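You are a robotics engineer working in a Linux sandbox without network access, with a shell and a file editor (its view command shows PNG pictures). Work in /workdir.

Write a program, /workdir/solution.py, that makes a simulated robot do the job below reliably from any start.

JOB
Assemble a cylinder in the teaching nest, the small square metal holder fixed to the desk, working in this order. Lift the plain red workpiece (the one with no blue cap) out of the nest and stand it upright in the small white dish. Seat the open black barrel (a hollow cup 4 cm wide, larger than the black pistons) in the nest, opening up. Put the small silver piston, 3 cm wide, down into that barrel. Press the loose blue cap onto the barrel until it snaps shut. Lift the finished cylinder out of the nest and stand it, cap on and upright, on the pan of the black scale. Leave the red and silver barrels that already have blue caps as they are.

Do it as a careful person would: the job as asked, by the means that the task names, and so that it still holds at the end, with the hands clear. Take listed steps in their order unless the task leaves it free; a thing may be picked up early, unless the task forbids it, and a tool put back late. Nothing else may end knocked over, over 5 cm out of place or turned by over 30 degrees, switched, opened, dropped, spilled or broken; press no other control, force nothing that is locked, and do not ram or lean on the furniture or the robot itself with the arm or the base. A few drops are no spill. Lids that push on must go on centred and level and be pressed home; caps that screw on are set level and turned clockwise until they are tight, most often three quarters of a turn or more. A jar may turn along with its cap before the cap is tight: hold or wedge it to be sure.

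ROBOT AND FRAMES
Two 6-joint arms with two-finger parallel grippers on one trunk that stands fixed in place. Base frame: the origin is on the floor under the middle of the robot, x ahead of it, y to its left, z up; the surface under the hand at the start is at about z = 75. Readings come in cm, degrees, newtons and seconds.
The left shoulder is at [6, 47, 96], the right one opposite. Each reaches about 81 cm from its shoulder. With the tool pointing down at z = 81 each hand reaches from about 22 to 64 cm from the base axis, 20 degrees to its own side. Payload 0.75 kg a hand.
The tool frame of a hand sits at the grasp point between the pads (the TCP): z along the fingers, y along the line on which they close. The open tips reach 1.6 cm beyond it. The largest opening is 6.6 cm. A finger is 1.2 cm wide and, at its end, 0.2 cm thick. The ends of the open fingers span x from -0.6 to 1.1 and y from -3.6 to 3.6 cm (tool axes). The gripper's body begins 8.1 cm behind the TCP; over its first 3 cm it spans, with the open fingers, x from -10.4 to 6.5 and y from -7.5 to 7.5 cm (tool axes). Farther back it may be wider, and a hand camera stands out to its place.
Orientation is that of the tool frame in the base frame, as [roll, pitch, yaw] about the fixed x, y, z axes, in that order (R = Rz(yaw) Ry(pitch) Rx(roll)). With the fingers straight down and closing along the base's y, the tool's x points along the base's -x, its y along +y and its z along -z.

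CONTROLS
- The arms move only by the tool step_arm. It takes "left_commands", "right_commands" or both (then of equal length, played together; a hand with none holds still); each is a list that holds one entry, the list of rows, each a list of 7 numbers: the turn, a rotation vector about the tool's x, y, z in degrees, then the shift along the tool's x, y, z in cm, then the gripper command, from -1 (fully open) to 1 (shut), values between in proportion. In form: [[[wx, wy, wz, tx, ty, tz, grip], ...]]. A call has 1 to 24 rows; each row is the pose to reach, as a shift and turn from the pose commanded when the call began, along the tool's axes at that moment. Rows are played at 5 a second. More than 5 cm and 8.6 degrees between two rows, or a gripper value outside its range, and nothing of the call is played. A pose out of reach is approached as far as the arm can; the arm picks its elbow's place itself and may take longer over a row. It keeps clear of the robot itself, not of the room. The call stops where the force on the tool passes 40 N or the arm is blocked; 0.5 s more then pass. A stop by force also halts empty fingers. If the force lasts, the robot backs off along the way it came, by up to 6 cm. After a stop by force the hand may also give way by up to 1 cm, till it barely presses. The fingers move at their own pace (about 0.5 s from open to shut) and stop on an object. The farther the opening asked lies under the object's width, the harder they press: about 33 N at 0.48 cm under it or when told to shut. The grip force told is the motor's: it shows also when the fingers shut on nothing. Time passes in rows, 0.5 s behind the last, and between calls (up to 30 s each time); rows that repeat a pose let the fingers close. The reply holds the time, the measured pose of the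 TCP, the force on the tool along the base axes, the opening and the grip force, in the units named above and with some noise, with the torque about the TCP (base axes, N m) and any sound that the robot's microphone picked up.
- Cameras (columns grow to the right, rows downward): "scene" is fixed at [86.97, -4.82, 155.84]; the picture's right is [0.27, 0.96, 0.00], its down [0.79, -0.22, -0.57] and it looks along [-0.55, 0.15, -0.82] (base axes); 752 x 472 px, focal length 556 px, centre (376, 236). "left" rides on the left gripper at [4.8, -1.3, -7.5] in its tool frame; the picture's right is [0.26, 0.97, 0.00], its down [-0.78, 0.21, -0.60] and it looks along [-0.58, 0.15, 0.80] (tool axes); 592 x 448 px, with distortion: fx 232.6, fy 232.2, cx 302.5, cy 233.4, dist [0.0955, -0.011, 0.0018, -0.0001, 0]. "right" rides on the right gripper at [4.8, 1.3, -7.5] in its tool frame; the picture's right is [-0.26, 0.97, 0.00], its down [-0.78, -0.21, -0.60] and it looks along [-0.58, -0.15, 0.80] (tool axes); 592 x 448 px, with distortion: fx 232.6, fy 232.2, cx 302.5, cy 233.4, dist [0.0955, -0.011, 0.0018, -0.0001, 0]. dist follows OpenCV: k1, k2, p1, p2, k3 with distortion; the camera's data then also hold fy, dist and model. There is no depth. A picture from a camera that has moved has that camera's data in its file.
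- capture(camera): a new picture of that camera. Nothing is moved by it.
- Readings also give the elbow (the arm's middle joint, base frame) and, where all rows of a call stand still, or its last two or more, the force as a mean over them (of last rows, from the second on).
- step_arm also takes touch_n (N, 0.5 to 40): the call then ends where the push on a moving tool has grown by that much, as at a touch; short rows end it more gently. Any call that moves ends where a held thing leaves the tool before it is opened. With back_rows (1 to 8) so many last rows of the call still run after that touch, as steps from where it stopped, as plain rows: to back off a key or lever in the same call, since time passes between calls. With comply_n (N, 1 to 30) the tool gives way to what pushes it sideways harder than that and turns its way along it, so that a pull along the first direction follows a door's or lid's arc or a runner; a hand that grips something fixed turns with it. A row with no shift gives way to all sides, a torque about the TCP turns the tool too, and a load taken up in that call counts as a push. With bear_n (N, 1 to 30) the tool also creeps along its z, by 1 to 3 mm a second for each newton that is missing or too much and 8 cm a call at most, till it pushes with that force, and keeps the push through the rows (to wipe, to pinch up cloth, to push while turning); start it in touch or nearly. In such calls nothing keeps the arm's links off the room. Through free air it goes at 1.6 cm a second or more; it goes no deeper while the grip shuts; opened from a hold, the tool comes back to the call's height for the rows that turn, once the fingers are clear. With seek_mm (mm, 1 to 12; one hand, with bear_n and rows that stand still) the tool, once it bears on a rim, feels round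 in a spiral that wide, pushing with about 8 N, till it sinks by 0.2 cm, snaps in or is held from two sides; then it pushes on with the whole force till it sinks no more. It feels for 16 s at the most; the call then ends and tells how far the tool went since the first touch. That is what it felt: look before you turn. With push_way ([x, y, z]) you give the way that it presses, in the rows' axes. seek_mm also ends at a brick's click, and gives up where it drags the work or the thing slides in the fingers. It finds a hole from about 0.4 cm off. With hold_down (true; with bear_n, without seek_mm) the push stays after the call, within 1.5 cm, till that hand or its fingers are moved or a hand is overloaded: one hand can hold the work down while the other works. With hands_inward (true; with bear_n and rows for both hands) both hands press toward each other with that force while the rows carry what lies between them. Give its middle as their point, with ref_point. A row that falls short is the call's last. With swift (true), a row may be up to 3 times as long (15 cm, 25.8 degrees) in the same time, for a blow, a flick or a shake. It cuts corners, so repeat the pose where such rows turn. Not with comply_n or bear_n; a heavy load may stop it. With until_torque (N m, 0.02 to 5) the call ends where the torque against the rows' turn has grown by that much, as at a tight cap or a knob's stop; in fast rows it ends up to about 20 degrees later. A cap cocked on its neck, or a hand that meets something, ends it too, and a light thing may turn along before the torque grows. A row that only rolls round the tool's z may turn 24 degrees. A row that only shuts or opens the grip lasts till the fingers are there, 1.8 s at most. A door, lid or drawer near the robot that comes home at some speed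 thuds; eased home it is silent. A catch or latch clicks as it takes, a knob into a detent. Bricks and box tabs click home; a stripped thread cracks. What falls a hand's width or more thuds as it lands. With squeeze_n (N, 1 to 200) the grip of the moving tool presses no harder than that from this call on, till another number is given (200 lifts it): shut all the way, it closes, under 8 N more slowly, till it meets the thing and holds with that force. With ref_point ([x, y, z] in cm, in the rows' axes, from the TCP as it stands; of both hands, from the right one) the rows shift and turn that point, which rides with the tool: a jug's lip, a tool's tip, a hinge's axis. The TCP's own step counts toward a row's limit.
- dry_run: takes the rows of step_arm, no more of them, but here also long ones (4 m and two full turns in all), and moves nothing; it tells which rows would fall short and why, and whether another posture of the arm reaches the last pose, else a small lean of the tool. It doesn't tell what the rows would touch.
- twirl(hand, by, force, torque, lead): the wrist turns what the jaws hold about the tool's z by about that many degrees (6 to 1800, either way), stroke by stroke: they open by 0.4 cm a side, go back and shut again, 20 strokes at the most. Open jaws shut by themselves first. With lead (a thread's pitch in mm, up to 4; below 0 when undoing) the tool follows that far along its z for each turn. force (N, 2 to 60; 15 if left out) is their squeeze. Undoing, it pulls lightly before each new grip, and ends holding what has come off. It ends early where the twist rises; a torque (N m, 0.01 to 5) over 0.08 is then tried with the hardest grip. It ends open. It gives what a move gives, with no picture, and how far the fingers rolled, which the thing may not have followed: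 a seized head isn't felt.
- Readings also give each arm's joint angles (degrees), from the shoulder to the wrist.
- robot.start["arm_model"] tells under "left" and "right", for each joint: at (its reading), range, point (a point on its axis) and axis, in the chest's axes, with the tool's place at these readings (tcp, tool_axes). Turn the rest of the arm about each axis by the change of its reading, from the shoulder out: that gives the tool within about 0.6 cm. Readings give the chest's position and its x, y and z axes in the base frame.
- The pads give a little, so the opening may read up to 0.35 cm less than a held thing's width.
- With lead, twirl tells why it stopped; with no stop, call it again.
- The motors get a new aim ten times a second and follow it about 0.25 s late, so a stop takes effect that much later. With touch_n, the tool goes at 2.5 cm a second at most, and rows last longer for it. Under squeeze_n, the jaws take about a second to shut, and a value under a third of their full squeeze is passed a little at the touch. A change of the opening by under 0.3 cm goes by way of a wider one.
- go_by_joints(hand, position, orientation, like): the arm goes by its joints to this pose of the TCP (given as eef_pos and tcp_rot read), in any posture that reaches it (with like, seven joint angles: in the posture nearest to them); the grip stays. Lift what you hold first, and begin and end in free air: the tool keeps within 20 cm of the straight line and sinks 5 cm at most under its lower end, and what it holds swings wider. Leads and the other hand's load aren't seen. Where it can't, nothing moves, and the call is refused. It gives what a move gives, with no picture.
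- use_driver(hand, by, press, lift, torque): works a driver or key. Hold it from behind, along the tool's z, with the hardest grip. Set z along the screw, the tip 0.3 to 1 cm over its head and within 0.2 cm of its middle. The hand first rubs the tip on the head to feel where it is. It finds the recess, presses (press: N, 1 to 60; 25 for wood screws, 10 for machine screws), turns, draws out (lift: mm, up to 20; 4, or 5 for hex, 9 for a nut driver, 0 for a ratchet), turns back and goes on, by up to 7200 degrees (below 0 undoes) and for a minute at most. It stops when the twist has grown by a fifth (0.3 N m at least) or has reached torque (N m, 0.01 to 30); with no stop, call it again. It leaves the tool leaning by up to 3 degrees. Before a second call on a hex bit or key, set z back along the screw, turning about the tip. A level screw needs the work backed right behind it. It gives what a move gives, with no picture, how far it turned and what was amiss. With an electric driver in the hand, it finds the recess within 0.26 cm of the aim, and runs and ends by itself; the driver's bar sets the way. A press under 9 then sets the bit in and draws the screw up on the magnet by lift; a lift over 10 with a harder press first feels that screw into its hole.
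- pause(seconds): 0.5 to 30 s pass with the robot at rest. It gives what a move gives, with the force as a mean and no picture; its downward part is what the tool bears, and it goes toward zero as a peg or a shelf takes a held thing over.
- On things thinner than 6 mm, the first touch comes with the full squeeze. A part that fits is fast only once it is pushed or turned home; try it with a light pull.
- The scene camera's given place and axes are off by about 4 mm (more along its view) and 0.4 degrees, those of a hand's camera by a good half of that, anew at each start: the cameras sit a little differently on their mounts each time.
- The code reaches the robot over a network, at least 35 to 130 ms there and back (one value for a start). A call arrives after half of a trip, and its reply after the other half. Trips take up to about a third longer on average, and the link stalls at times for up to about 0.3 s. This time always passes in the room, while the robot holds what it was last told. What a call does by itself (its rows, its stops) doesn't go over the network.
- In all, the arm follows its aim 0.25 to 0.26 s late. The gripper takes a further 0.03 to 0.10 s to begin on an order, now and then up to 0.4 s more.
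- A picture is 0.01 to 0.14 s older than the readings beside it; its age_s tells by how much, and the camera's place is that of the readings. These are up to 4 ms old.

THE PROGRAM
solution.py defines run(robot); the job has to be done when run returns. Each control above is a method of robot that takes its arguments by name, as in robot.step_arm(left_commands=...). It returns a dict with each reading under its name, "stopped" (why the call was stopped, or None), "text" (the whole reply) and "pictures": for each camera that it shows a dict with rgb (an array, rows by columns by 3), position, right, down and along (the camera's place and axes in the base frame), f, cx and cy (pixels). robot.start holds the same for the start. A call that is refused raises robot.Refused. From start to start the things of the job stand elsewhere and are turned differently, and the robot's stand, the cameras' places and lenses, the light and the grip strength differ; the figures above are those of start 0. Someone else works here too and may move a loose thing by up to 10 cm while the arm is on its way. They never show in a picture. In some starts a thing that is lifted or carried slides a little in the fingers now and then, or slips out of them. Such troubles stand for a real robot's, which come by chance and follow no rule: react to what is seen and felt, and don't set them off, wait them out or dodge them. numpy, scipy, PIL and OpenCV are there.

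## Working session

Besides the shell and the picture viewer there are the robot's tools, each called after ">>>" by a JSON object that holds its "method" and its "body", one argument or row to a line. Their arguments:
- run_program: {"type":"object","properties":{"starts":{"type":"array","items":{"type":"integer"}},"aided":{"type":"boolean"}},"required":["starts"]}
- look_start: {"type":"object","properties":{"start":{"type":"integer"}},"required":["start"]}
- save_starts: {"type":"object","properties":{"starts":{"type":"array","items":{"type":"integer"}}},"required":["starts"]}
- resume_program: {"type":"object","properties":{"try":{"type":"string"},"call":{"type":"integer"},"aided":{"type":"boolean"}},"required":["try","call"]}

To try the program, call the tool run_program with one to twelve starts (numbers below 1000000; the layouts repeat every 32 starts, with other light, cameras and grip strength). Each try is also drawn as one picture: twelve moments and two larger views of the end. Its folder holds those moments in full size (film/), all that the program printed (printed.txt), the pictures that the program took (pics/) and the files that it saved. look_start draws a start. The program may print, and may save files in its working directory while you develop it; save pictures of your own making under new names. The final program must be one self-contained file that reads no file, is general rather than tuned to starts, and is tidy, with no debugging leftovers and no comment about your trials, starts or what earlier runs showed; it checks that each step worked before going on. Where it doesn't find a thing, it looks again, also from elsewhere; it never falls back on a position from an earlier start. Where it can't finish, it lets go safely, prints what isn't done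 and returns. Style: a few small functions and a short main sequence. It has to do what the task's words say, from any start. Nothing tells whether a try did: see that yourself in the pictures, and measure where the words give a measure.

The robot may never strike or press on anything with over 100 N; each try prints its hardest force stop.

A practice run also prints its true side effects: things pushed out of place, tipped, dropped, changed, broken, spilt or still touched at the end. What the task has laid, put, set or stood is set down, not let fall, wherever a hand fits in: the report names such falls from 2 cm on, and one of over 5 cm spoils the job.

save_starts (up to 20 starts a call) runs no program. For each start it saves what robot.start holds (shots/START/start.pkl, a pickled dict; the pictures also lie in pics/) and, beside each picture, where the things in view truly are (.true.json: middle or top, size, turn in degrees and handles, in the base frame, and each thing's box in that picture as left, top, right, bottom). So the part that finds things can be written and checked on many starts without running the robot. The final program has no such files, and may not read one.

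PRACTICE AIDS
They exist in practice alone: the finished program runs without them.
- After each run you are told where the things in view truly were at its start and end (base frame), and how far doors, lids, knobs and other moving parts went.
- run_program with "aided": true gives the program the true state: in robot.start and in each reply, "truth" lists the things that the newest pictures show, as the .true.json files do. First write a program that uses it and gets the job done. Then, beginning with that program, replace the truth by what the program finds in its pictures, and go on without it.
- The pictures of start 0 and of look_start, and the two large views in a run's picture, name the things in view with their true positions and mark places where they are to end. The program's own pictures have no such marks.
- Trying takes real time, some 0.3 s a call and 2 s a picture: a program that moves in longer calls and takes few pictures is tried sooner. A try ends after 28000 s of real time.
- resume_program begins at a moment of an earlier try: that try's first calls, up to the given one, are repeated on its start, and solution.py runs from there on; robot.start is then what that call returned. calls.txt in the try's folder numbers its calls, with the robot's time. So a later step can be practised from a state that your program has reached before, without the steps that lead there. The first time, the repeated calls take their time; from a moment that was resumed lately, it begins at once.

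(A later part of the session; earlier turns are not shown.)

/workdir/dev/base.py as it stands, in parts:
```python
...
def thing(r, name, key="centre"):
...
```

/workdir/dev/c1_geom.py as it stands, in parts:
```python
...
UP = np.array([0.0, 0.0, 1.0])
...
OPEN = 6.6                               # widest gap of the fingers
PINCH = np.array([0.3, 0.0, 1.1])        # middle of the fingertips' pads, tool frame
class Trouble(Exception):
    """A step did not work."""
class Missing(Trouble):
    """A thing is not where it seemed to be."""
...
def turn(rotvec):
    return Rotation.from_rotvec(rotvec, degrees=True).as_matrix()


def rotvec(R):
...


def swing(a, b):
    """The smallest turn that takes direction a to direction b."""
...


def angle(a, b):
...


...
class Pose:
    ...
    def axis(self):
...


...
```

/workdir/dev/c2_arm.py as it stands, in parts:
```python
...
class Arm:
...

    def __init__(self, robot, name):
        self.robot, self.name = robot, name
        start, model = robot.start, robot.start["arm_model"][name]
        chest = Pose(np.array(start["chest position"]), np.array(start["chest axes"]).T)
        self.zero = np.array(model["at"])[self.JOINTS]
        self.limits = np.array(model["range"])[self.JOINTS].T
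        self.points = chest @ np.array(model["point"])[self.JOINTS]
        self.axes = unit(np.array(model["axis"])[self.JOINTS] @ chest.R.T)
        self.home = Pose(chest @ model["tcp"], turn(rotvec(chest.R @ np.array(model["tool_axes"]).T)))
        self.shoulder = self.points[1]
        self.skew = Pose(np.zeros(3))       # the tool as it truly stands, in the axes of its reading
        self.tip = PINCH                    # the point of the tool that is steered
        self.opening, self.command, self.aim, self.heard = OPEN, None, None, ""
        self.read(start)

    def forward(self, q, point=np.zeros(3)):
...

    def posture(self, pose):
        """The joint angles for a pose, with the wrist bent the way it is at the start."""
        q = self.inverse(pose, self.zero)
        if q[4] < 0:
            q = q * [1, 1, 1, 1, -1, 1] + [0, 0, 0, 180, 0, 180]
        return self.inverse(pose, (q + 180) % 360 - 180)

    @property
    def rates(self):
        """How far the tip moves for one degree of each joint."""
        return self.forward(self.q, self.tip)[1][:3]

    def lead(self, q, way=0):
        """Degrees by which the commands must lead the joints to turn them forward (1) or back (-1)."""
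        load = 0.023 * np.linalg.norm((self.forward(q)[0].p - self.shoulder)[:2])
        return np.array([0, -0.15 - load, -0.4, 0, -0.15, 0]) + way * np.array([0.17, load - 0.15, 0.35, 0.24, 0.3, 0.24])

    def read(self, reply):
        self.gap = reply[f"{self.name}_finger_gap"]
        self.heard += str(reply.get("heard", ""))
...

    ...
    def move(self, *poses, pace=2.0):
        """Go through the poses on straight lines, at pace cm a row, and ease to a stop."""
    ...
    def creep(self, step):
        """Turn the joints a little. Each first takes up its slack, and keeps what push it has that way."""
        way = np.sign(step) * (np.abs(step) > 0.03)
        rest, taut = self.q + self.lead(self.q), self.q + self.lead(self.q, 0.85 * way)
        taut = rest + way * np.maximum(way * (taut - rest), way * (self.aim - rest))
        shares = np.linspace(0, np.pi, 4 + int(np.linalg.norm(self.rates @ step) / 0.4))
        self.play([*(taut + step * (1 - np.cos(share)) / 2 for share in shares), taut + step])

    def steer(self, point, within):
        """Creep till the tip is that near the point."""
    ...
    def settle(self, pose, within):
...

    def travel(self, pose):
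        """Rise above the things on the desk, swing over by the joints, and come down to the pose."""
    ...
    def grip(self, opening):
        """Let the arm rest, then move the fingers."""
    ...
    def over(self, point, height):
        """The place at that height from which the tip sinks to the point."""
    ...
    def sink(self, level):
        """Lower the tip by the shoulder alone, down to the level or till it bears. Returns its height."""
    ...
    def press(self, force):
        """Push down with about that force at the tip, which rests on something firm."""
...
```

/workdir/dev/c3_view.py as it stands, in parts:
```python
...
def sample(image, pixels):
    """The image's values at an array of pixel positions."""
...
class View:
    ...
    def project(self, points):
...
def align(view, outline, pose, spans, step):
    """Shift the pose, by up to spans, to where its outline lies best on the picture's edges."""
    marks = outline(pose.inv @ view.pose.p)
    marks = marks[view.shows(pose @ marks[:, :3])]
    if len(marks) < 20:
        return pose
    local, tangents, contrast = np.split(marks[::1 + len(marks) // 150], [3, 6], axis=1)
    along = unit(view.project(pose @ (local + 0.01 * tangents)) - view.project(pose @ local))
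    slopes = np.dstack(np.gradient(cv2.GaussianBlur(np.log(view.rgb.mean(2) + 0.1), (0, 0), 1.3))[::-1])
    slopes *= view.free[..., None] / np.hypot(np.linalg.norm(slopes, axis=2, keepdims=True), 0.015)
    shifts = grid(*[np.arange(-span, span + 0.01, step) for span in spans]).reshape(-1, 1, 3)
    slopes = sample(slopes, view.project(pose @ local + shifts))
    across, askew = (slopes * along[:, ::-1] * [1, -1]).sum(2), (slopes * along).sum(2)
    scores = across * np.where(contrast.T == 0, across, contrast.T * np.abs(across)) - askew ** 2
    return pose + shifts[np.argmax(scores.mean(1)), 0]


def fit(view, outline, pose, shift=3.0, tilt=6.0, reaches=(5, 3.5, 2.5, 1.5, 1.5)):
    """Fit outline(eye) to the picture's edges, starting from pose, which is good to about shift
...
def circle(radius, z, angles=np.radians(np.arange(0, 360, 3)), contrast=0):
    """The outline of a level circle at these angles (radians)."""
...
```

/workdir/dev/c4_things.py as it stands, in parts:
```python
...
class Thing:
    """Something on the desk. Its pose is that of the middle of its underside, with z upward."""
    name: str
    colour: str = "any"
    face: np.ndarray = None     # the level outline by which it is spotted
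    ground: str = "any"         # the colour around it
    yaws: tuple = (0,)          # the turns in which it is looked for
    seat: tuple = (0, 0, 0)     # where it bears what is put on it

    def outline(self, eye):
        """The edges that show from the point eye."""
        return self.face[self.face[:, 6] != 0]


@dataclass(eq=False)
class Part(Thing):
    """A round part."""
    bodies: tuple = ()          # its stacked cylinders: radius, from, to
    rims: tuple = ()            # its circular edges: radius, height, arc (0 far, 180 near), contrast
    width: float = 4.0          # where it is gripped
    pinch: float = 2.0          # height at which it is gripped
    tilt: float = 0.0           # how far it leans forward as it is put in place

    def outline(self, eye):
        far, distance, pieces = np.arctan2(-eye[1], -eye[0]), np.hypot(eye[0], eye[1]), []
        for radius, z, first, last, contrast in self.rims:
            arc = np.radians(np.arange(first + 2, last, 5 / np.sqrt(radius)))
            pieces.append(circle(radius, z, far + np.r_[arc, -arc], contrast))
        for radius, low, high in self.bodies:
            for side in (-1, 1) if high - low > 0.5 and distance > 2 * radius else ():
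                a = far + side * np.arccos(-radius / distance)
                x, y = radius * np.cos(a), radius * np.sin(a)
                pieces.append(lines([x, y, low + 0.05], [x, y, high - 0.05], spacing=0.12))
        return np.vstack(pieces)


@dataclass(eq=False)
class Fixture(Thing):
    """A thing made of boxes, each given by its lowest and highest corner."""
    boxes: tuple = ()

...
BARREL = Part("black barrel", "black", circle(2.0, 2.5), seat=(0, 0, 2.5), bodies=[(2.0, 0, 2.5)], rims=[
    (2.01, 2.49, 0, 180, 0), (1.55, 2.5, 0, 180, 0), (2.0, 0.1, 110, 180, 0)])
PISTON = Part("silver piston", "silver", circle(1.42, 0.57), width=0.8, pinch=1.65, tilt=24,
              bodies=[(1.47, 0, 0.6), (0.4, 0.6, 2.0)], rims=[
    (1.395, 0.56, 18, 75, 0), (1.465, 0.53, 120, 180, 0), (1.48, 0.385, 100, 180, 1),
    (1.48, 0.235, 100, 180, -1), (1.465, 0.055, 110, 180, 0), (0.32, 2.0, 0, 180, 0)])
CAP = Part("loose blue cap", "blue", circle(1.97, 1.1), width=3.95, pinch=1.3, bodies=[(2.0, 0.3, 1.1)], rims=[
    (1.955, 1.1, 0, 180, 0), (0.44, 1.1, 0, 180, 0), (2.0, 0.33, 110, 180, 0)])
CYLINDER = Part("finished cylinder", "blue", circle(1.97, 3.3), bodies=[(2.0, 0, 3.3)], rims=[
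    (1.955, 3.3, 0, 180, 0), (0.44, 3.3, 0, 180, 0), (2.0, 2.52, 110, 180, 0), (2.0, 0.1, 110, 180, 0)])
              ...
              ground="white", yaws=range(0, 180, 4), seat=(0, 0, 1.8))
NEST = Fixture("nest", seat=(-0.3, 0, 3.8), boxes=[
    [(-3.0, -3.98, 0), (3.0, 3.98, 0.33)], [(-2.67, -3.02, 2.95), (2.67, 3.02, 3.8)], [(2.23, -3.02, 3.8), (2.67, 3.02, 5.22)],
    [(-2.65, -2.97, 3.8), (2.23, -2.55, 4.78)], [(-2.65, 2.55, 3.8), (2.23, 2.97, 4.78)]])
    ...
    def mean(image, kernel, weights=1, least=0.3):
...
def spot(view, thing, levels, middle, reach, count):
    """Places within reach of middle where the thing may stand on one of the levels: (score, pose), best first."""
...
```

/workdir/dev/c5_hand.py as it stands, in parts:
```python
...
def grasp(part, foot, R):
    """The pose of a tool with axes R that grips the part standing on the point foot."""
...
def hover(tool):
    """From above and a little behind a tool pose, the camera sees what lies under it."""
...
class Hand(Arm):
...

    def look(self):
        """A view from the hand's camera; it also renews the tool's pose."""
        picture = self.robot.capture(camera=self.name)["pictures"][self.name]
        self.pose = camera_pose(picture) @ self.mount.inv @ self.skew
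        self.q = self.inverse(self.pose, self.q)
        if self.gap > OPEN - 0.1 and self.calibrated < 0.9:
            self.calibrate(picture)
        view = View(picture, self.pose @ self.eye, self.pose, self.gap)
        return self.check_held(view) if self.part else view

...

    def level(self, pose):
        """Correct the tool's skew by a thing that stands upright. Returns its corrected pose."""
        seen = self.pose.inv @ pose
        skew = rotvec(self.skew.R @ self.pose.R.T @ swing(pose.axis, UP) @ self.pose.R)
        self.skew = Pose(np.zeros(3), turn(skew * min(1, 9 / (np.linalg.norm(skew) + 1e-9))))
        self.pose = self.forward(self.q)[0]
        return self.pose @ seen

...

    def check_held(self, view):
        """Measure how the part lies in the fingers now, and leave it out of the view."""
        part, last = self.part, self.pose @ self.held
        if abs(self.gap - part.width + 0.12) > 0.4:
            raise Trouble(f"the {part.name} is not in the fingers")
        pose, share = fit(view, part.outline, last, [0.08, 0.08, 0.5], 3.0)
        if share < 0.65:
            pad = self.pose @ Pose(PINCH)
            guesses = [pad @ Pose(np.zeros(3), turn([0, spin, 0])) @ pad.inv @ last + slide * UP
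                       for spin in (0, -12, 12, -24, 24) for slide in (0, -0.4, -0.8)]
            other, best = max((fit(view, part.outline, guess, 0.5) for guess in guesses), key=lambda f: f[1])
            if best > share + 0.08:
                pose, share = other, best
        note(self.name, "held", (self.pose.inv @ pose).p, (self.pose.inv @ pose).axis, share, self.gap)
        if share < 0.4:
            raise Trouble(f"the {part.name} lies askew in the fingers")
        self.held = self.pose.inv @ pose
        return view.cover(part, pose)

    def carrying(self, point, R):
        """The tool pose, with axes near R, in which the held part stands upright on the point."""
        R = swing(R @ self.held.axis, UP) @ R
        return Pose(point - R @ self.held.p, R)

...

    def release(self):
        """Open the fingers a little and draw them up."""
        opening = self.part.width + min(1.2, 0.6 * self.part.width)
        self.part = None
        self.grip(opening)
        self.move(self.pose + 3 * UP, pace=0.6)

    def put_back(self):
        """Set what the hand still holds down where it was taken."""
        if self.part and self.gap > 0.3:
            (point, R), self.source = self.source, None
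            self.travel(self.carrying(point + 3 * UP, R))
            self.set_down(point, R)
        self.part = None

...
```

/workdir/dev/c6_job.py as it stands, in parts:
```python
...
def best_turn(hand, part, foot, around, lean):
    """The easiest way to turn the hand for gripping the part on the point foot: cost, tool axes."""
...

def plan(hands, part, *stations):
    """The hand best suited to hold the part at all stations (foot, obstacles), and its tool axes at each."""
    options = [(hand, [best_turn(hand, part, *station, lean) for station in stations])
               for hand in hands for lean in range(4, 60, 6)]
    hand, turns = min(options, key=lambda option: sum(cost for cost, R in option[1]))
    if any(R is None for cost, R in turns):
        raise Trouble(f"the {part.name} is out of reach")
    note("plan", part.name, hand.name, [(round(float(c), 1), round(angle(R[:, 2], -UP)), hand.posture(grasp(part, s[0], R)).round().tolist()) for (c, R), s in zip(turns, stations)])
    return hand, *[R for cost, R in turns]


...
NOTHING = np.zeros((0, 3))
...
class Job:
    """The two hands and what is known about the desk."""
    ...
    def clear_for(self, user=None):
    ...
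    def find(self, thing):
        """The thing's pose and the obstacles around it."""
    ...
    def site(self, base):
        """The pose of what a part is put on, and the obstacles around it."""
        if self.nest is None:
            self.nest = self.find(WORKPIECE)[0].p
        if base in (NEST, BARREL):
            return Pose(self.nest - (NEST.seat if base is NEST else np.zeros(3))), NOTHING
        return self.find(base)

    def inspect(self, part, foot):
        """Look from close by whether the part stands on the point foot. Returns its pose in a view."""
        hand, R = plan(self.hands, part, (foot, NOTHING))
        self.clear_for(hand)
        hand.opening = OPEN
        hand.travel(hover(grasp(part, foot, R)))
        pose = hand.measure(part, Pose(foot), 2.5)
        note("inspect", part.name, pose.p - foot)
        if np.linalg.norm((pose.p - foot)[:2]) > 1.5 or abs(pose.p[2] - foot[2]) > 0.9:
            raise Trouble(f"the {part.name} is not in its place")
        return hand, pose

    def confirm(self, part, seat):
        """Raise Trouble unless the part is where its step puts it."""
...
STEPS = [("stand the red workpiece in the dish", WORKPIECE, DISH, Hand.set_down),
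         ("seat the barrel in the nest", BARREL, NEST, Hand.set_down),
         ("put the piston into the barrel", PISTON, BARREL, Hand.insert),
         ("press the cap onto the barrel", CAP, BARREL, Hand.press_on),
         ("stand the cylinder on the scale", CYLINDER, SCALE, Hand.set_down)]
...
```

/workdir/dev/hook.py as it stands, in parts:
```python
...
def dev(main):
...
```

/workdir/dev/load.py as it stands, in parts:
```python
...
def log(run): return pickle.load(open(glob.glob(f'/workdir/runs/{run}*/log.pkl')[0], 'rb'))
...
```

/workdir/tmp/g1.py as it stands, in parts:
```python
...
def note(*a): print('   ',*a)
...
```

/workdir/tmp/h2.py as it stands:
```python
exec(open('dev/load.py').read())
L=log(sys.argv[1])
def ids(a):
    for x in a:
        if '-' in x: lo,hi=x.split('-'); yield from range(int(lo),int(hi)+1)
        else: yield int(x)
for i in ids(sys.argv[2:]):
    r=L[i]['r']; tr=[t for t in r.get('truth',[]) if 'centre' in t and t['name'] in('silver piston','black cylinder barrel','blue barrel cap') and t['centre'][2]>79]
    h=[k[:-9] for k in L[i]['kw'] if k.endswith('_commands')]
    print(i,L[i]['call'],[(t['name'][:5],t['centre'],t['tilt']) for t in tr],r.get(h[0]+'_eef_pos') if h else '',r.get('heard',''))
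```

```bash
cd /workdir && python3 - <<'E'
s=open('dev/c3_view.py').read()
s=s.replace('''    slopes = np.dstack(np.gradient(cv2.GaussianBlur(np.log(view.rgb.mean(2) + 0.1), (0, 0), 1.3))[::-1])
    slopes *= view.free[..., None] / np.hypot(np.linalg.norm(slopes, axis=2, keepdims=True), 0.015)
''','''    fine, coarse = (cv2.GaussianBlur(np.log(view.rgb.mean(2) + 0.1), (0, 0), blur) for blur in (1.5, 4.5))
    slopes = np.dstack(np.gradient(fine - coarse)[::-1])
    slopes *= view.free[..., None] / np.hypot(np.linalg.norm(slopes, axis=2, keepdims=True), 0.013)
''')
open('dev/c3_view.py','w').write(s)

s=open('dev/c4_things.py').read()
s=s.replace('''    seat: tuple = (0, 0, 0)     # where it bears what is put on it
''','''    seat: tuple = (0, 0, 0)     # where it bears what is put on it
    clarity: float = 0.62       # the least share of its outline that a close look must find
''')
s=s.replace('''        return self.face[self.face[:, 6] != 0]
''','''        return self.face[self.face[:, 6] != 0]

    def locate(self, view, expected, reach):
        """Its pose in a close view, and the share of its outline that is found there."""
        guesses = [align(view, self.outline, expected @ Pose(np.zeros(3), turn([0, 0, yaw])), (2.4, 2.4, 1.05), 0.15)
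                   for yaw in (-3, 0, 3)]
        return max((fit(view, self.outline, guess, 0.5, (2, 2, 4)) for guess in guesses), key=lambda f: f[1])
''')
s=s.replace('''    """A round part."""
''','''    """A round part."""
    clarity: float = 0.45
''')
s=s.replace('''        return np.vstack(pieces)
''','''        return np.vstack(pieces)

    def locate(self, view, expected, reach):
        places = spot(view, self, expected.p[2] + np.arange(-1, 1.1, 0.4), expected.p, reach, 12)
        fits = [(*fit(view, self.outline, pose), score) for score, pose in places if score > 0.3]
        return max(fits, key=lambda f: f[1] * f[2] ** 0.5, default=(expected, 0))[:2]
''')
s=s.replace('Fixture("nest", seat=(-0.3, 0, 3.8),','Fixture("nest", seat=(-0.3, 0, 3.8), clarity=0.4,')
open('dev/c4_things.py','w').write(s)

s=open('dev/c2_arm.py').read()
s=s.replace('''        self.tip = PINCH                    # the point of the tool that is steered
''','')
s=s.replace('''
    def __init__(self, robot, name):
        self.robot, self.name''','''    tip = PINCH                                                 # the point of the tool that is steered

    def __init__(self, robot, name):
        self.robot, self.name''')
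s=s.replace('''        rest, taut = self.q + self.lead(self.q), self.q + self.lead(self.q, 0.85 * way)
        taut = rest + way * np.maximum(way * (taut - rest), way * (self.aim - rest))
''','''        rest = self.q + self.lead(self.q)
        slack = self.q + self.lead(self.q, 1) - rest
        taut = rest + way * np.clip(way * (self.aim - rest), 0.85 * slack, slack + 0.7)
''')
open('dev/c2_arm.py','w').write(s)

s=open('dev/c5_hand.py').read()
a=s.index('    def level(self, pose):'); b=s.index('    def check_held')
s=s[:a]+'''    def level(self, thing, pose):
        """Correct the tool's skew by a part that stands upright. Returns the corrected pose."""
        if not isinstance(thing, Part):
            return pose
        seen, trust = self.pose.inv @ pose, 0.4 if self.part else 1
        skew = rotvec(self.skew.R @ turn(trust * rotvec(swing(pose.axis, UP)) @ self.pose.R))
        self.skew = Pose(np.zeros(3), turn(skew * min(1, 9 / (np.linalg.norm(skew) + 1e-9))))
        self.pose = self.forward(self.q)[0]
        return self.pose @ seen

    def measure(self, thing, expected, reach=4.0):
        """Find the thing near where it is expected."""
        pose, share = thing.locate(self.look(), expected, reach)
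        note(self.name, "measure", thing.name, pose.p, np.degrees(pose.axis[:2]), share)
        if share < thing.clarity or angle(pose.axis, UP) > 12 or abs(pose.p[2] - expected.p[2]) > 1.3:
            raise Missing(thing, expected)
        return self.level(thing, pose)

    def follow(self, thing, last):
        """Measure the thing again after a short move."""
        pose, share = fit(self.look(), thing.outline, last, 0.5, 2.0)
        note(self.name, "follow", thing.name, pose.p, np.degrees(pose.axis[:2]), share, "skew", rotvec(self.skew.R))
        return self.level(thing, pose) if share > thing.clarity + 0.05 else self.measure(thing, last, 1.5)

'''+s[b:]
s=s.replace('''    def look(self):''','''    @property
    def tip(self):
        return self.held.p if self.part else PINCH

    def look(self):''')
a=s.index('    def carrying'); b=s.index('    def release')
s=s[:a]+'''    def carrying(self, point, R, tilt=0):
        """The tool pose, with axes near R, in which the held part stands on the point, leaning forward by tilt."""
        R = swing(R @ self.held.axis, turn(tilt * R[:, 1]) @ UP) @ R
        return Pose(point - R @ self.held.p, R)

    def pick(self, part, expected, R):
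        self.travel(hover(grasp(part, expected.p, R)))
        pose = self.measure(part, expected)
        self.opening = part.width + 1.6
        for height, within in ((3.2, 0.5), (1.2, 0.3), (0, 0.2)):
            self.settle(grasp(part, pose.p + height * UP, R), within)
            pose = self.follow(part, pose)
        self.steer(pose.p + part.pinch * UP, 0.15)
        held = self.pose.inv @ pose
        note("grasp", self.pose @ PINCH - pose @ (part.pinch * UP), held.p)
        self.part, self.held, self.source = part, held + [0, -(held @ (part.pinch * UP))[1], 0], (pose.p, R)
        self.grip(0)
        self.move(self.pose + 3 * UP, pace=0.8)
        self.look()

    def bring(self, base, expected, R):
        """Carry the held part to just over the base thing's seat. Returns that point."""
        self.travel(hover(self.carrying(expected @ base.seat, R, self.part.tilt)))
        return self.sight(base, self.measure(base, expected), R)

    def sight(self, base, pose, R):
        """Measure the base thing's seat from just over it."""
        for height in (3.5, 2.2):
            self.settle(self.carrying(pose @ base.seat + height * UP, R, self.part.tilt), 0.4)
            pose = self.follow(base, pose)
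        return pose @ base.seat

    def set_down(self, point, R):
        """Lower the held part till it bears on what lies at the point, and let go."""
        self.settle(self.carrying(self.over(point, 1.5), R), 0.15)
        height = self.sink(point[2] - 2) - point[2]
        note("set down", self.pose @ self.tip - point)
        if height > 0.7 and self.source:
            raise Trouble(f"the {self.part.name} does not go down")
        self.release()

    def offers(self, rim, R):
        """Places at which to try the held part on the barrel, each after a new look."""
        for ahead, aside in ((0, 0), (0, 0), (-0.15, 0), (0.15, 0), (0, 0.15), (0, -0.15)):
            yield rim + ahead * np.cross(R[:, 1], UP) + aside * R[:, 1]
            rim = self.sight(BARREL, Pose(rim - BARREL.seat), R)
        raise Trouble(f"the {self.part.name} does not go into the barrel")

    def insert(self, rim, R):
        """Dip the tilted piston's far edge into the barrel, slide it against the wall and lower it."""
        forward = np.cross(R[:, 1], UP)
        for aim in self.offers(rim, R):
            self.settle(self.carrying(aim - 0.45 * forward + UP, R, self.part.tilt), 0.2)
            self.steer(aim - 0.45 * forward + 0.35 * UP, 0.12)
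            self.steer(aim + 0.25 * forward + 0.25 * UP, 0.15)
            height = self.sink(aim[2] - 1.1) - aim[2]
            note("insert", self.pose @ self.tip - aim)
            if height < -0.7:
                return self.release()

    def press_on(self, rim, R):
        """Set the held cap on the barrel and press till it snaps."""
        for aim in self.offers(rim, R):
            self.heard = ""
            self.settle(self.carrying(self.over(aim, 0.9), R), 0.2)
            self.steer(self.over(aim, 0.45), 0.07)
            self.sink(aim[2] - 1)
            note("on rim", self.pose @ self.tip - aim, self.heard)
            for force in (8, 16):
                if "snap" not in self.heard:
                    self.press(force)
                    note("press", force, self.pose @ self.tip - aim, self.heard)
            if "snap" in self.heard:
                return self.release()

'''+s[b:]
s=s.replace('''    def put_back(self):''','''    def inspect(self, part, foot, R):
        """Look from close by whether the part stands on the point foot. Returns its pose."""
        self.travel(hover(grasp(part, foot, R)))
        self.grip(OPEN)
        pose = self.measure(part, Pose(foot), 2.5)
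        note("inspect", part.name, pose.p - foot)
        if np.linalg.norm((pose.p - foot)[:2]) > 1.5 or abs(pose.p[2] - foot[2]) > 0.9:
            raise Trouble(f"the {part.name} is not in its place")
        return pose

    def put_back(self):''')
open('dev/c5_hand.py','w').write(s)

s=open('dev/c6_job.py').read()
s=s.replace('''def plan(hands, part, *stations):
    """The hand best suited to hold the part at all stations (foot, obstacles), and its tool axes at each."""
    options = [(hand, [best_turn(hand, part, *station, lean) for station in stations])
''','''def plan(hands, part, *stations):
    """The hand best suited to take the part from one station (foot, obstacles) to another, and its tool axes at each."""
    options = [(hand, [best_turn(hand, part, *station, lean - tilt) for station, tilt in zip(stations, (0, part.tilt))])
''')
a=s.index('    def inspect'); b=s.index('STEPS = ')
s=s[:a]+'''    def confirm(self, hand, part, seat, R):
        """Raise Trouble unless the part is where its step puts it."""
        if part is PISTON:
            barrel = hand.inspect(BARREL, seat - BARREL.seat, R)
            view = hand.look()
            inside = barrel @ np.vstack([circle(radius, 1.0)[:, :3] for radius in (0.4, 0.7, 1.0)])
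            light = np.percentile(sample(view.rgb, view.project(inside)).mean(1), 60)
            note("piston light", light)
            if light < 0.2:
                raise Trouble("the piston is not in the barrel")
        elif part is CAP:
            if not self.snapped:
                raise Trouble("the cap has not snapped shut")
            hand.inspect(CYLINDER, seat - BARREL.seat, R)
        else:
            hand.inspect(part, seat, R)

    def carry(self, part, base, place):
        """One try at taking the part to the base thing."""
        (site, around), (source, near) = self.site(base), self.find(part)
        hand, taking, giving = plan(self.hands, part, (source.p, near), (site @ base.seat, around))
        self.clear_for(hand)
        try:
            hand.pick(part, source, taking)
            seat = hand.bring(base, site, giving)
            place(hand, seat, giving)
        finally:
            self.snapped |= part is CAP and "snap" in hand.heard
            hand.put_back()
        self.confirm(hand, part, seat, giving)

    def put(self, part, base, place):
        """Take the part to the base thing till it is seen to be there. Returns whether it is."""
        for _ in range(6):
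            try:
                self.carry(part, base, place)
                return True
            except (Trouble, self.robot.Refused) as trouble:
                print(f"Trying again: {trouble}")
                note("TROUBLE", trouble)
                if isinstance(trouble, Missing):
                    self.refuted.append((trouble.thing, trouble.pose.p))
        return False


'''+s[b:]
s=s.replace('''            return Pose(self.nest - (NEST.seat if base is NEST else np.zeros(3))), NOTHING''','''            return Pose(self.nest - (base is NEST) * NEST.seat[2] * UP), NOTHING''')
open('dev/c6_job.py','w').write(s)
E
cat > dev/e6.py <<'E'
RESUME=("004",58)
def main(robot):
    job = Job(robot)
    for h in job.hands: h.read(robot.now)
    job.nest = np.array([48.5,-1.45,78.8])
    job.carry(*STEPS[2][1:])
    job.carry(*STEPS[3][1:])
run = dev(main)
E
dev/build.sh dev/e6.py && cat tmp/g1.py && grep -n "resume\|try" runs/005_start5/calls.txt | head -3
```

```text
exec(open('dev/load.py').read())
def note(*a): print('   ',*a)
class Fake: Refused=KeyError
for i in map(int,sys.argv[1:]):
    r=Fake(); r.start=start(i); job=Job(r); t0=time.time(); print(i)
    job.views=lambda: iter([View(r.start['pictures']['scene'])])
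    note_=note
    for task,part,base,_ in STEPS:
        try:
            note=lambda *a:None
            site,around=job.site(base); source,near=job.find(part) if part is not CYLINDER else (Pose(job.nest),NOTHING)
            note=note_
            plan(job.hands,part,(source.p,near),(site@base.seat,around))
        except Trouble as e: print('   !',e)
    print('   %.0fs'%(time.time()-t0))
```

>>> {"method": "resume_program", "body": {
  "try": "004_start5",
  "call": 58,
  "aided": true
}}

```text
start 5: the program ran to its end; ended at 253 s after 116 calls; force stops 0; side effects: none; picture: runs/008_start5/film.png
truly, at the start (base frame, cm): red workpiece middle [48.5, -1.5, 80.0], turned -90.0 degrees; white weighing dish top [32.9, 2.2, 75.2], turned -94.0 degrees; black cylinder barrel middle [56.8, -17.6, 76.2], turned -97.0 degrees; teaching nest on the desk top [48.5, -1.5, 78.8], turned -90.0 degrees; silver piston middle [59.7, -3.5, 76.4], turned -90.0 degrees; black cylinder barrel top [56.8, -17.6, 75.3], turned -97.0 degrees; parts scale pan top [58.8, 18.0, 76.8], turned -90.0 degrees; blue barrel cap middle [50.0, -19.0, 77.8], turned -90.0 degrees; red cylinder barrel middle [50.0, -19.0, 76.2], turned -90.0 degrees; blue barrel cap middle [50.0, -11.0, 77.8], turned -90.0 degrees; white weighing dish middle [32.9, 2.2, 75.6], turned -94.0 degrees; parts scale tare button middle [48.4, 12.5, 76.9], slid to -0.0 (shut 0.0, open 0.2); grey workpiece pallet middle [54.5, -35.0, 75.6], turned -90.0 degrees; silver cylinder barrel middle [50.0, -11.0, 76.2], turned -90.0 degrees; marker pen middle [54.0, 5.0, 75.9], turned -2.0 degrees; parts scale middle [57.0, 18.0, 75.9], turned -90.0 degrees
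truly, at the end (base frame, cm): red workpiece middle [33.0, 2.3, 76.6], turned -75.0 degrees; white weighing dish top [33.0, 2.4, 75.2], turned -94.0 degrees; black cylinder barrel middle [48.6, -1.0, 80.0], turned -84.0 degrees; teaching nest on the desk top [48.5, -1.5, 78.8], turned -90.0 degrees; black cylinder barrel top [48.6, -1.0, 79.1], turned -84.0 degrees; parts scale pan top [58.8, 18.0, 76.8], turned -90.0 degrees; blue barrel cap middle [48.6, -1.0, 81.6], turned -86.0 degrees; blue barrel cap middle [50.0, -11.0, 77.8], turned -90.0 degrees; silver cylinder barrel middle [50.0, -11.0, 76.2], turned -90.0 degrees; marker pen middle [54.0, 5.0, 75.9], turned -2.0 degrees; parts scale tare button middle [48.4, 12.5, 76.9], slid to -0.0 (shut 0.0, open 0.2); white weighing dish middle [33.0, 2.4, 75.6], turned -94.0 degrees; yellow piston tray middle [62.0, -6.0, 75.8], turned -90.0 degrees; blue barrel cap middle [50.0, -19.0, 77.8], turned -90.0 degrees; red cylinder barrel middle [50.0, -19.0, 76.2], turned -90.0 degrees; black piston middle [64.3, -3.5, 76.4], turned -90.0 degrees
truly, parts that move: parts scale tare button slides from 0 (shut) to 2 (open) mm: -0 at the start, -0 to -0 on the way, -0 at the end; feed key slides from 0 (shut) to 2 (open) mm: -0 at the start, -0 to -0 on the way, -0 at the end
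```

```bash
cd /workdir && cut -c1-170 runs/008_start5/notes.txt; sed -i "s/^for i in ids(sys.argv\[2:\]):/for i in [i for i in ids(sys.argv[2:]) if i<len(L)]:/" tmp/h2.py
```

```text
[10] sight silver piston []
[10] sight silver piston [(0.48, 0.48, [60.1, -3.3, 75.2]), (0.18, 0.18, [48.1, 21.5, 75.2]), (0.2, 0.2, [48.0, 17.8, 75.2]), (0.15, 0.15, [48.0, 19.5, 75.2])]
[10] plan silver piston right [(9.9, 46, [35.0, 60.0, 59.0, 39.0, 22.0, -51.0]), (2.1, 22, [47.0, 48.0, 60.0, -0.0, 50.0, -0.0])]
[13] right calibrate [-0.1  -0.04 -0.21] 0.95
[13] right measure silver piston [59.52 -3.42 75.36] [ 0.32 -0.68] 0.88
[14]   steer [0.07 0.02 0.18] lead [ 0.08 -0.4  -0.72  0.6   0.07 -0.41]
[15] right follow silver piston [59.54 -3.5  75.37] [-0.07  0.08] 0.9 skew [ 0.46  0.37 -0.47]
[16]   steer [0.02 0.04 0.1 ] lead [-0.12 -0.39 -0.58  1.31 -0.62 -1.47]
[17] right follow silver piston [59.53 -3.44 75.37] [ 0.01 -0.11] 0.92 skew [ 0.38  0.35 -0.4 ]
[18]   steer [-0.    0.08  0.12] lead [-0.09 -0.42 -0.53  1.5  -0.72 -1.51]
[19] right follow silver piston [59.56 -3.45 75.37] [-0.04  0.09] 0.92 skew [ 0.43  0.43 -0.45]
[19]   steer [0.05 0.05 0.13] lead [-0.11 -0.41 -0.58  1.21 -0.68 -1.21]
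[19] grasp [-0.05 -0.05 -0.13] [ 1.34 -0.01  2.22]
[23] right held [ 1.38 -0.01  2.18] [-0.71  0.   -0.7 ] 0.87 0.63
[25] right held [ 1.39 -0.01  2.15] [-0.71  0.   -0.7 ] 0.95 0.63
[25] right measure black barrel [48.36 -1.39 78.68] [0.17 0.82] 0.72
[26]   steer [0.05 0.15 0.09] lead [ 0.29 -0.13 -1.2  -0.47  0.25  0.57]
[27] right held [ 1.39 -0.    2.15] [-0.71 -0.   -0.7 ] 0.93 0.63
[27] right follow black barrel [48.32 -1.29 78.69] [0.67 1.54] 0.69 skew [ 0.21  0.1  -0.33]
[28]   steer [0.02 0.03 0.04] lead [ 0.27 -0.16 -1.12 -0.59 -0.11  0.57]
[29] right held [1.39 0.   2.14] [-0.71 -0.   -0.7 ] 0.91 0.63
[29] right follow black barrel [48.37 -1.16 78.71] [-0.47 -0.65] 0.68 skew [ 0.   -0.54 -0.25]
[30]   steer [ 0.03 -0.06  0.18] lead [ 0.04 -2.95 -0.29  0.   -0.    0.15]
[30]   steer [ 0.03 -0.06 -0.47] lead [ 0.04 -2.95 -0.29  0.   -0.    0.15]
[31]   steer [-0.06 -0.05 -0.05] lead [-0.04 -0.54 -0.23 -0.03 -0.41 -0.15]
[31]   steer [ 0.42  0.47 -0.15] lead [-0.04 -0.54 -0.23 -0.03 -0.41 -0.15]
[32]   steer [-0.1   0.02 -0.04] lead [ 0.02 -0.52 -0.31  0.19 -0.35  0.07]
[32]   sink 1.39 lead [ 0.02 -0.52 -0.31  0.19 -0.35  0.07]
[33]   sink 0.62 lead [-0.01 -0.71 -0.29 -0.   -0.19 -0.  ]
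[34]   sink 0.05 lead [-0.02 -0.4  -0.59  0.01  0.19 -0.03]
[34] insert [ 0.08 -0.01 -1.05]
[41] right measure black barrel [48.64 -0.99 78.78] [0.2 0.9] 0.73
[41] inspect black barrel [0.33 0.34 0.1 ]
[42] piston light 0.42
[47] sight loose blue cap []
[47] sight loose blue cap [(0.8, 0.14, [65.4, -19.1, 75.2]), (0.72, -0.04, [49.0, -17.7, 75.2]), (0.71, 0.03, [49.0, -9.5, 75.2])]
[47] plan loose blue cap right [(1.8, 34, [25.0, 55.0, 63.0, -1.0, 29.0, 1.0]), (1.4, 34, [50.0, 43.0, 74.0, -19.0, 33.0, 32.0])]
[50] right measure loose blue cap [ 65.02 -18.75  75.12] [-0.17 -0.71] 0.81
[51]   steer [ 0.01 -0.02  0.12] lead [ 0.04 -0.53 -0.45  0.8  -0.17 -0.47]
[52] right follow loose blue cap [ 64.95 -18.82  75.07] [-0.19 -0.03] 0.83 skew [ 0.07 -0.55 -0.41]
[53]   steer [ 0.06 -0.03  0.21] lead [-0.2  -0.54  0.09  0.27 -0.57 -0.31]
[54] right follow loose blue cap [ 64.95 -18.83  75.08] [-0.18 -0.01] 0.87 skew [ 0.03 -0.37 -0.39]
[55]   steer [ 0.01 -0.03  0.31] lead [-0.17 -0.65 -0.01 -0.22 -0.13  0.08]
[56]   steer [0.01 0.06 0.33] lead [ 0.   -3.15 -0.3   0.02  0.21 -0.19]
[57]   steer [ 0.06 -0.04 -0.07] lead [ 0.   -3.07 -0.34 -0.18 -0.1   0.23]
[58] right follow loose blue cap [ 64.92 -18.82  75.08] [-0.05 -0.17] 0.87 skew [-0.03 -0.21 -0.35]
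[58]   steer [ 0.07 -0.07 -0.05] lead [-0.02 -3.04 -0.46 -0.35  0.06  0.46]
[58] grasp [-0.07  0.07  0.05] [ 1.02 -0.09  2.24]
[62] right held [ 1.   -0.01  2.29] [-0.55  0.01 -0.83] 0.96 3.8
[64] right held [ 1.   -0.01  2.3 ] [-0.55  0.01 -0.83] 0.94 3.8
[64] right measure black barrel [48.53 -0.81 78.84] [ 0.78 -0.43] 0.68
[65]   steer [0.11 0.02 0.07] lead [-0.24 -0.27 -0.89  0.27  0.08 -0.3 ]
[66] right held [ 0.99 -0.01  2.31] [-0.55  0.   -0.83] 0.93 3.8
[66] right follow black barrel [48.57 -0.85 78.81] [0.39 1.17] 0.68 skew [ 0.34 -0.27 -0.59]
[67]   steer [-0.1  -0.12 -0.14] lead [ 0.16 -0.16 -0.99  0.07  0.29 -0.29]
[68] right held [ 1.   -0.01  2.3 ] [-0.55  0.01 -0.83] 0.92 3.8
[68] right follow black barrel [48.59 -0.76 78.79] [0.31 0.75] 0.7 skew [ 0.08 -0.65 -0.42]
[69]   steer [-0.01  0.08 -0.02] lead [ 0.13 -0.25 -0.78 -0.12 -0.15 -0.11]
[69]   steer [-0.06  0.02 -0.47] lead [ 0.13 -0.25 -0.78 -0.12 -0.15 -0.11]
[70]   steer [-0.08 -0.16 -0.07] lead [ 0.01 -0.26 -0.41  0.21  0.14 -0.22]
[71]   steer [ 0.06 -0.12  0.03] lead [ 0.02 -1.61 -0.46 -0.54  0.46  0.37]
[72]   steer [-0.    0.17  0.04] lead [-0.03 -2.66 -0.46 -0.03  0.12 -0.35]
[73]   steer [-0.02 -0.02 -0.03] lead [ 0.02 -1.62 -0.25  0.05 -0.53 -0.12]
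[73]   sink 1.48 lead [ 0.02 -1.62 -0.25  0.05 -0.53 -0.12]
[74]   sink 1.12 lead [-0.   -0.29 -0.46  0.22  0.1  -0.25]
[75]   sink 1.11 lead [-0.01  0.22 -0.38  0.11 -0.05 -0.1 ]
[75] on rim [0.1  0.09 0.11] 
[76] press 8 [0.06 0.05 0.02] 
[77] press 16 [-0.04 -0.06 -0.14] 
[78]   steer [-0.06  0.07  0.15] lead [ 0.33 -3.09 -0.55 -0.65 -0.02  0.11]
[79] right held [ 0.92 -0.01  2.29] [-0.48  0.01 -0.88] 0.91 3.78
[79] right follow black barrel [48.64 -0.72 78.71] [0.42 0.6 ] 0.69 skew [-0.08 -0.91 -0.32]
[80]   steer [0.07 0.04 0.07] lead [-0.07 -0.25 -0.91 -0.24  0.16  0.17]
[81] right held [ 0.91 -0.01  2.3 ] [-0.48  0.01 -0.88] 0.89 3.78
[81] right follow black barrel [48.69 -0.76 78.71] [0.3  0.46] 0.69 skew [-0.18 -1.18 -0.26]
[82]   steer [ 0.01 -0.04  0.13] lead [-0.06 -0.48 -0.64 -0.35 -0.41  0.42]
[82]   steer [-0.04 -0.1  -0.32] lead [-0.06 -0.48 -0.64 -0.35 -0.41  0.42]
[83]   steer [-0.14  0.05 -0.08] lead [ 0.01 -0.47 -0.34  0.11  0.14 -0.16]
[84]   steer [0.13 0.05 0.17] lead [ 0.03 -0.56 -0.42 -0.18 -0.08  0.17]
[85]   steer [ 0.02 -0.01  0.08] lead [-0.   -2.82 -0.27 -0.29 -0.5   0.25]
[86]   steer [0.05 0.04 0.03] lead [ 0.02 -2.85 -0.32 -0.49 -0.15  0.14]
[87]   steer [-0.05  0.09 -0.06] lead [-0.04 -1.47 -0.56  0.03 -0.4  -0.29]
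[88]   steer [-0.06 -0.12 -0.08] lead [-0.02 -0.51 -0.31  0.22 -0.17 -0.09]
[89]   sink 1.3 lead [ 0.03 -1.57 -0.79  0.02  0.56 -0.14]
[90]   sink 1.2 lead [-0.02 -0.04 -0.44 -0.18  0.04 -0.17]
[91]   sink 1.17 lead [ 0.01  0.27 -0.04  0.03 -0.18  0.  ]
[91] on rim [0.14 0.15 0.17] 
[92] press 8 [0.04 0.13 0.11] 
[93] press 16 [-0.14  0.13  0.04] 
[94]   steer [-0.1   0.02 -0.18] lead [ 0.22 -2.73 -0.74 -0.13  0.2  -0.13]
[95] right held [ 0.86 -0.03  2.3 ] [-0.43  0.02 -0.9 ] 0.86 3.78
[95] right follow black barrel [48.57 -0.69 78.72] [-0.35  0.17] 0.66 skew [-0.26 -1.38 -0.22]
[96]   steer [-0.05 -0.03  0.09] lead [-0.12 -0.37 -0.84  0.16  0.48 -0.28]
[97] right held [ 0.85 -0.03  2.32] [-0.42  0.02 -0.91] 0.85 3.8
[97] right follow black barrel [48.55 -0.76 78.7 ] [0.02 0.12] 0.64 skew [-0.38 -1.29 -0.16]
[98]   steer [-0.04 -0.09  0.06] lead [-0.13 -0.31 -0.23 -0.11  0.06  0.23]
[98]   steer [-0.09 -0.15 -0.39] lead [-0.13 -0.31 -0.23 -0.11  0.06  0.23]
[99]   steer [0.04 0.05 0.3 ] lead [-0.01 -0.62 -0.34 -0.16  0.05 -0.07]
[100]   steer [0.04 0.03 0.29] lead [-0.01 -2.99 -0.33  0.   -0.18 -0.01]
[101]   steer [0.08 0.07 0.15] lead [-0.02 -3.2  -0.18 -0.24 -0.35  0.01]
[102]   steer [-0.07 -0.01 -0.17] lead [ 0.05 -3.13 -0.23 -0.3  -0.54  0.08]
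[103]   steer [ 0.05 -0.08 -0.01] lead [-0.01 -0.55 -0.25 -0.06  0.01  0.05]
[104]   steer [-0.    0.   -0.14] lead [ 0.02 -1.56 -0.16 -0.3  -0.26  0.12]
[105]   sink 1.56 lead [-0.01 -0.37 -0.51 -0.03 -0.04 -0.09]
[106]   sink 0.99 lead [-0.02 -0.44 -0.23  0.13 -0.28 -0.06]
[107]   sink 0.92 lead [ 0.03 -0.05 -0.22  0.18 -0.22  0.01]
[108]   sink 0.93 lead [ 0.02  0.33 -0.04  0.04 -0.47  0.01]
[108] on rim [ 0.19  0.03 -0.07] snap
[115] right measure finished cylinder [48.52 -0.69 78.93] [-0.23 -1.13] 0.82
[115] inspect finished cylinder [-0.12 -0.14  0.12]
```

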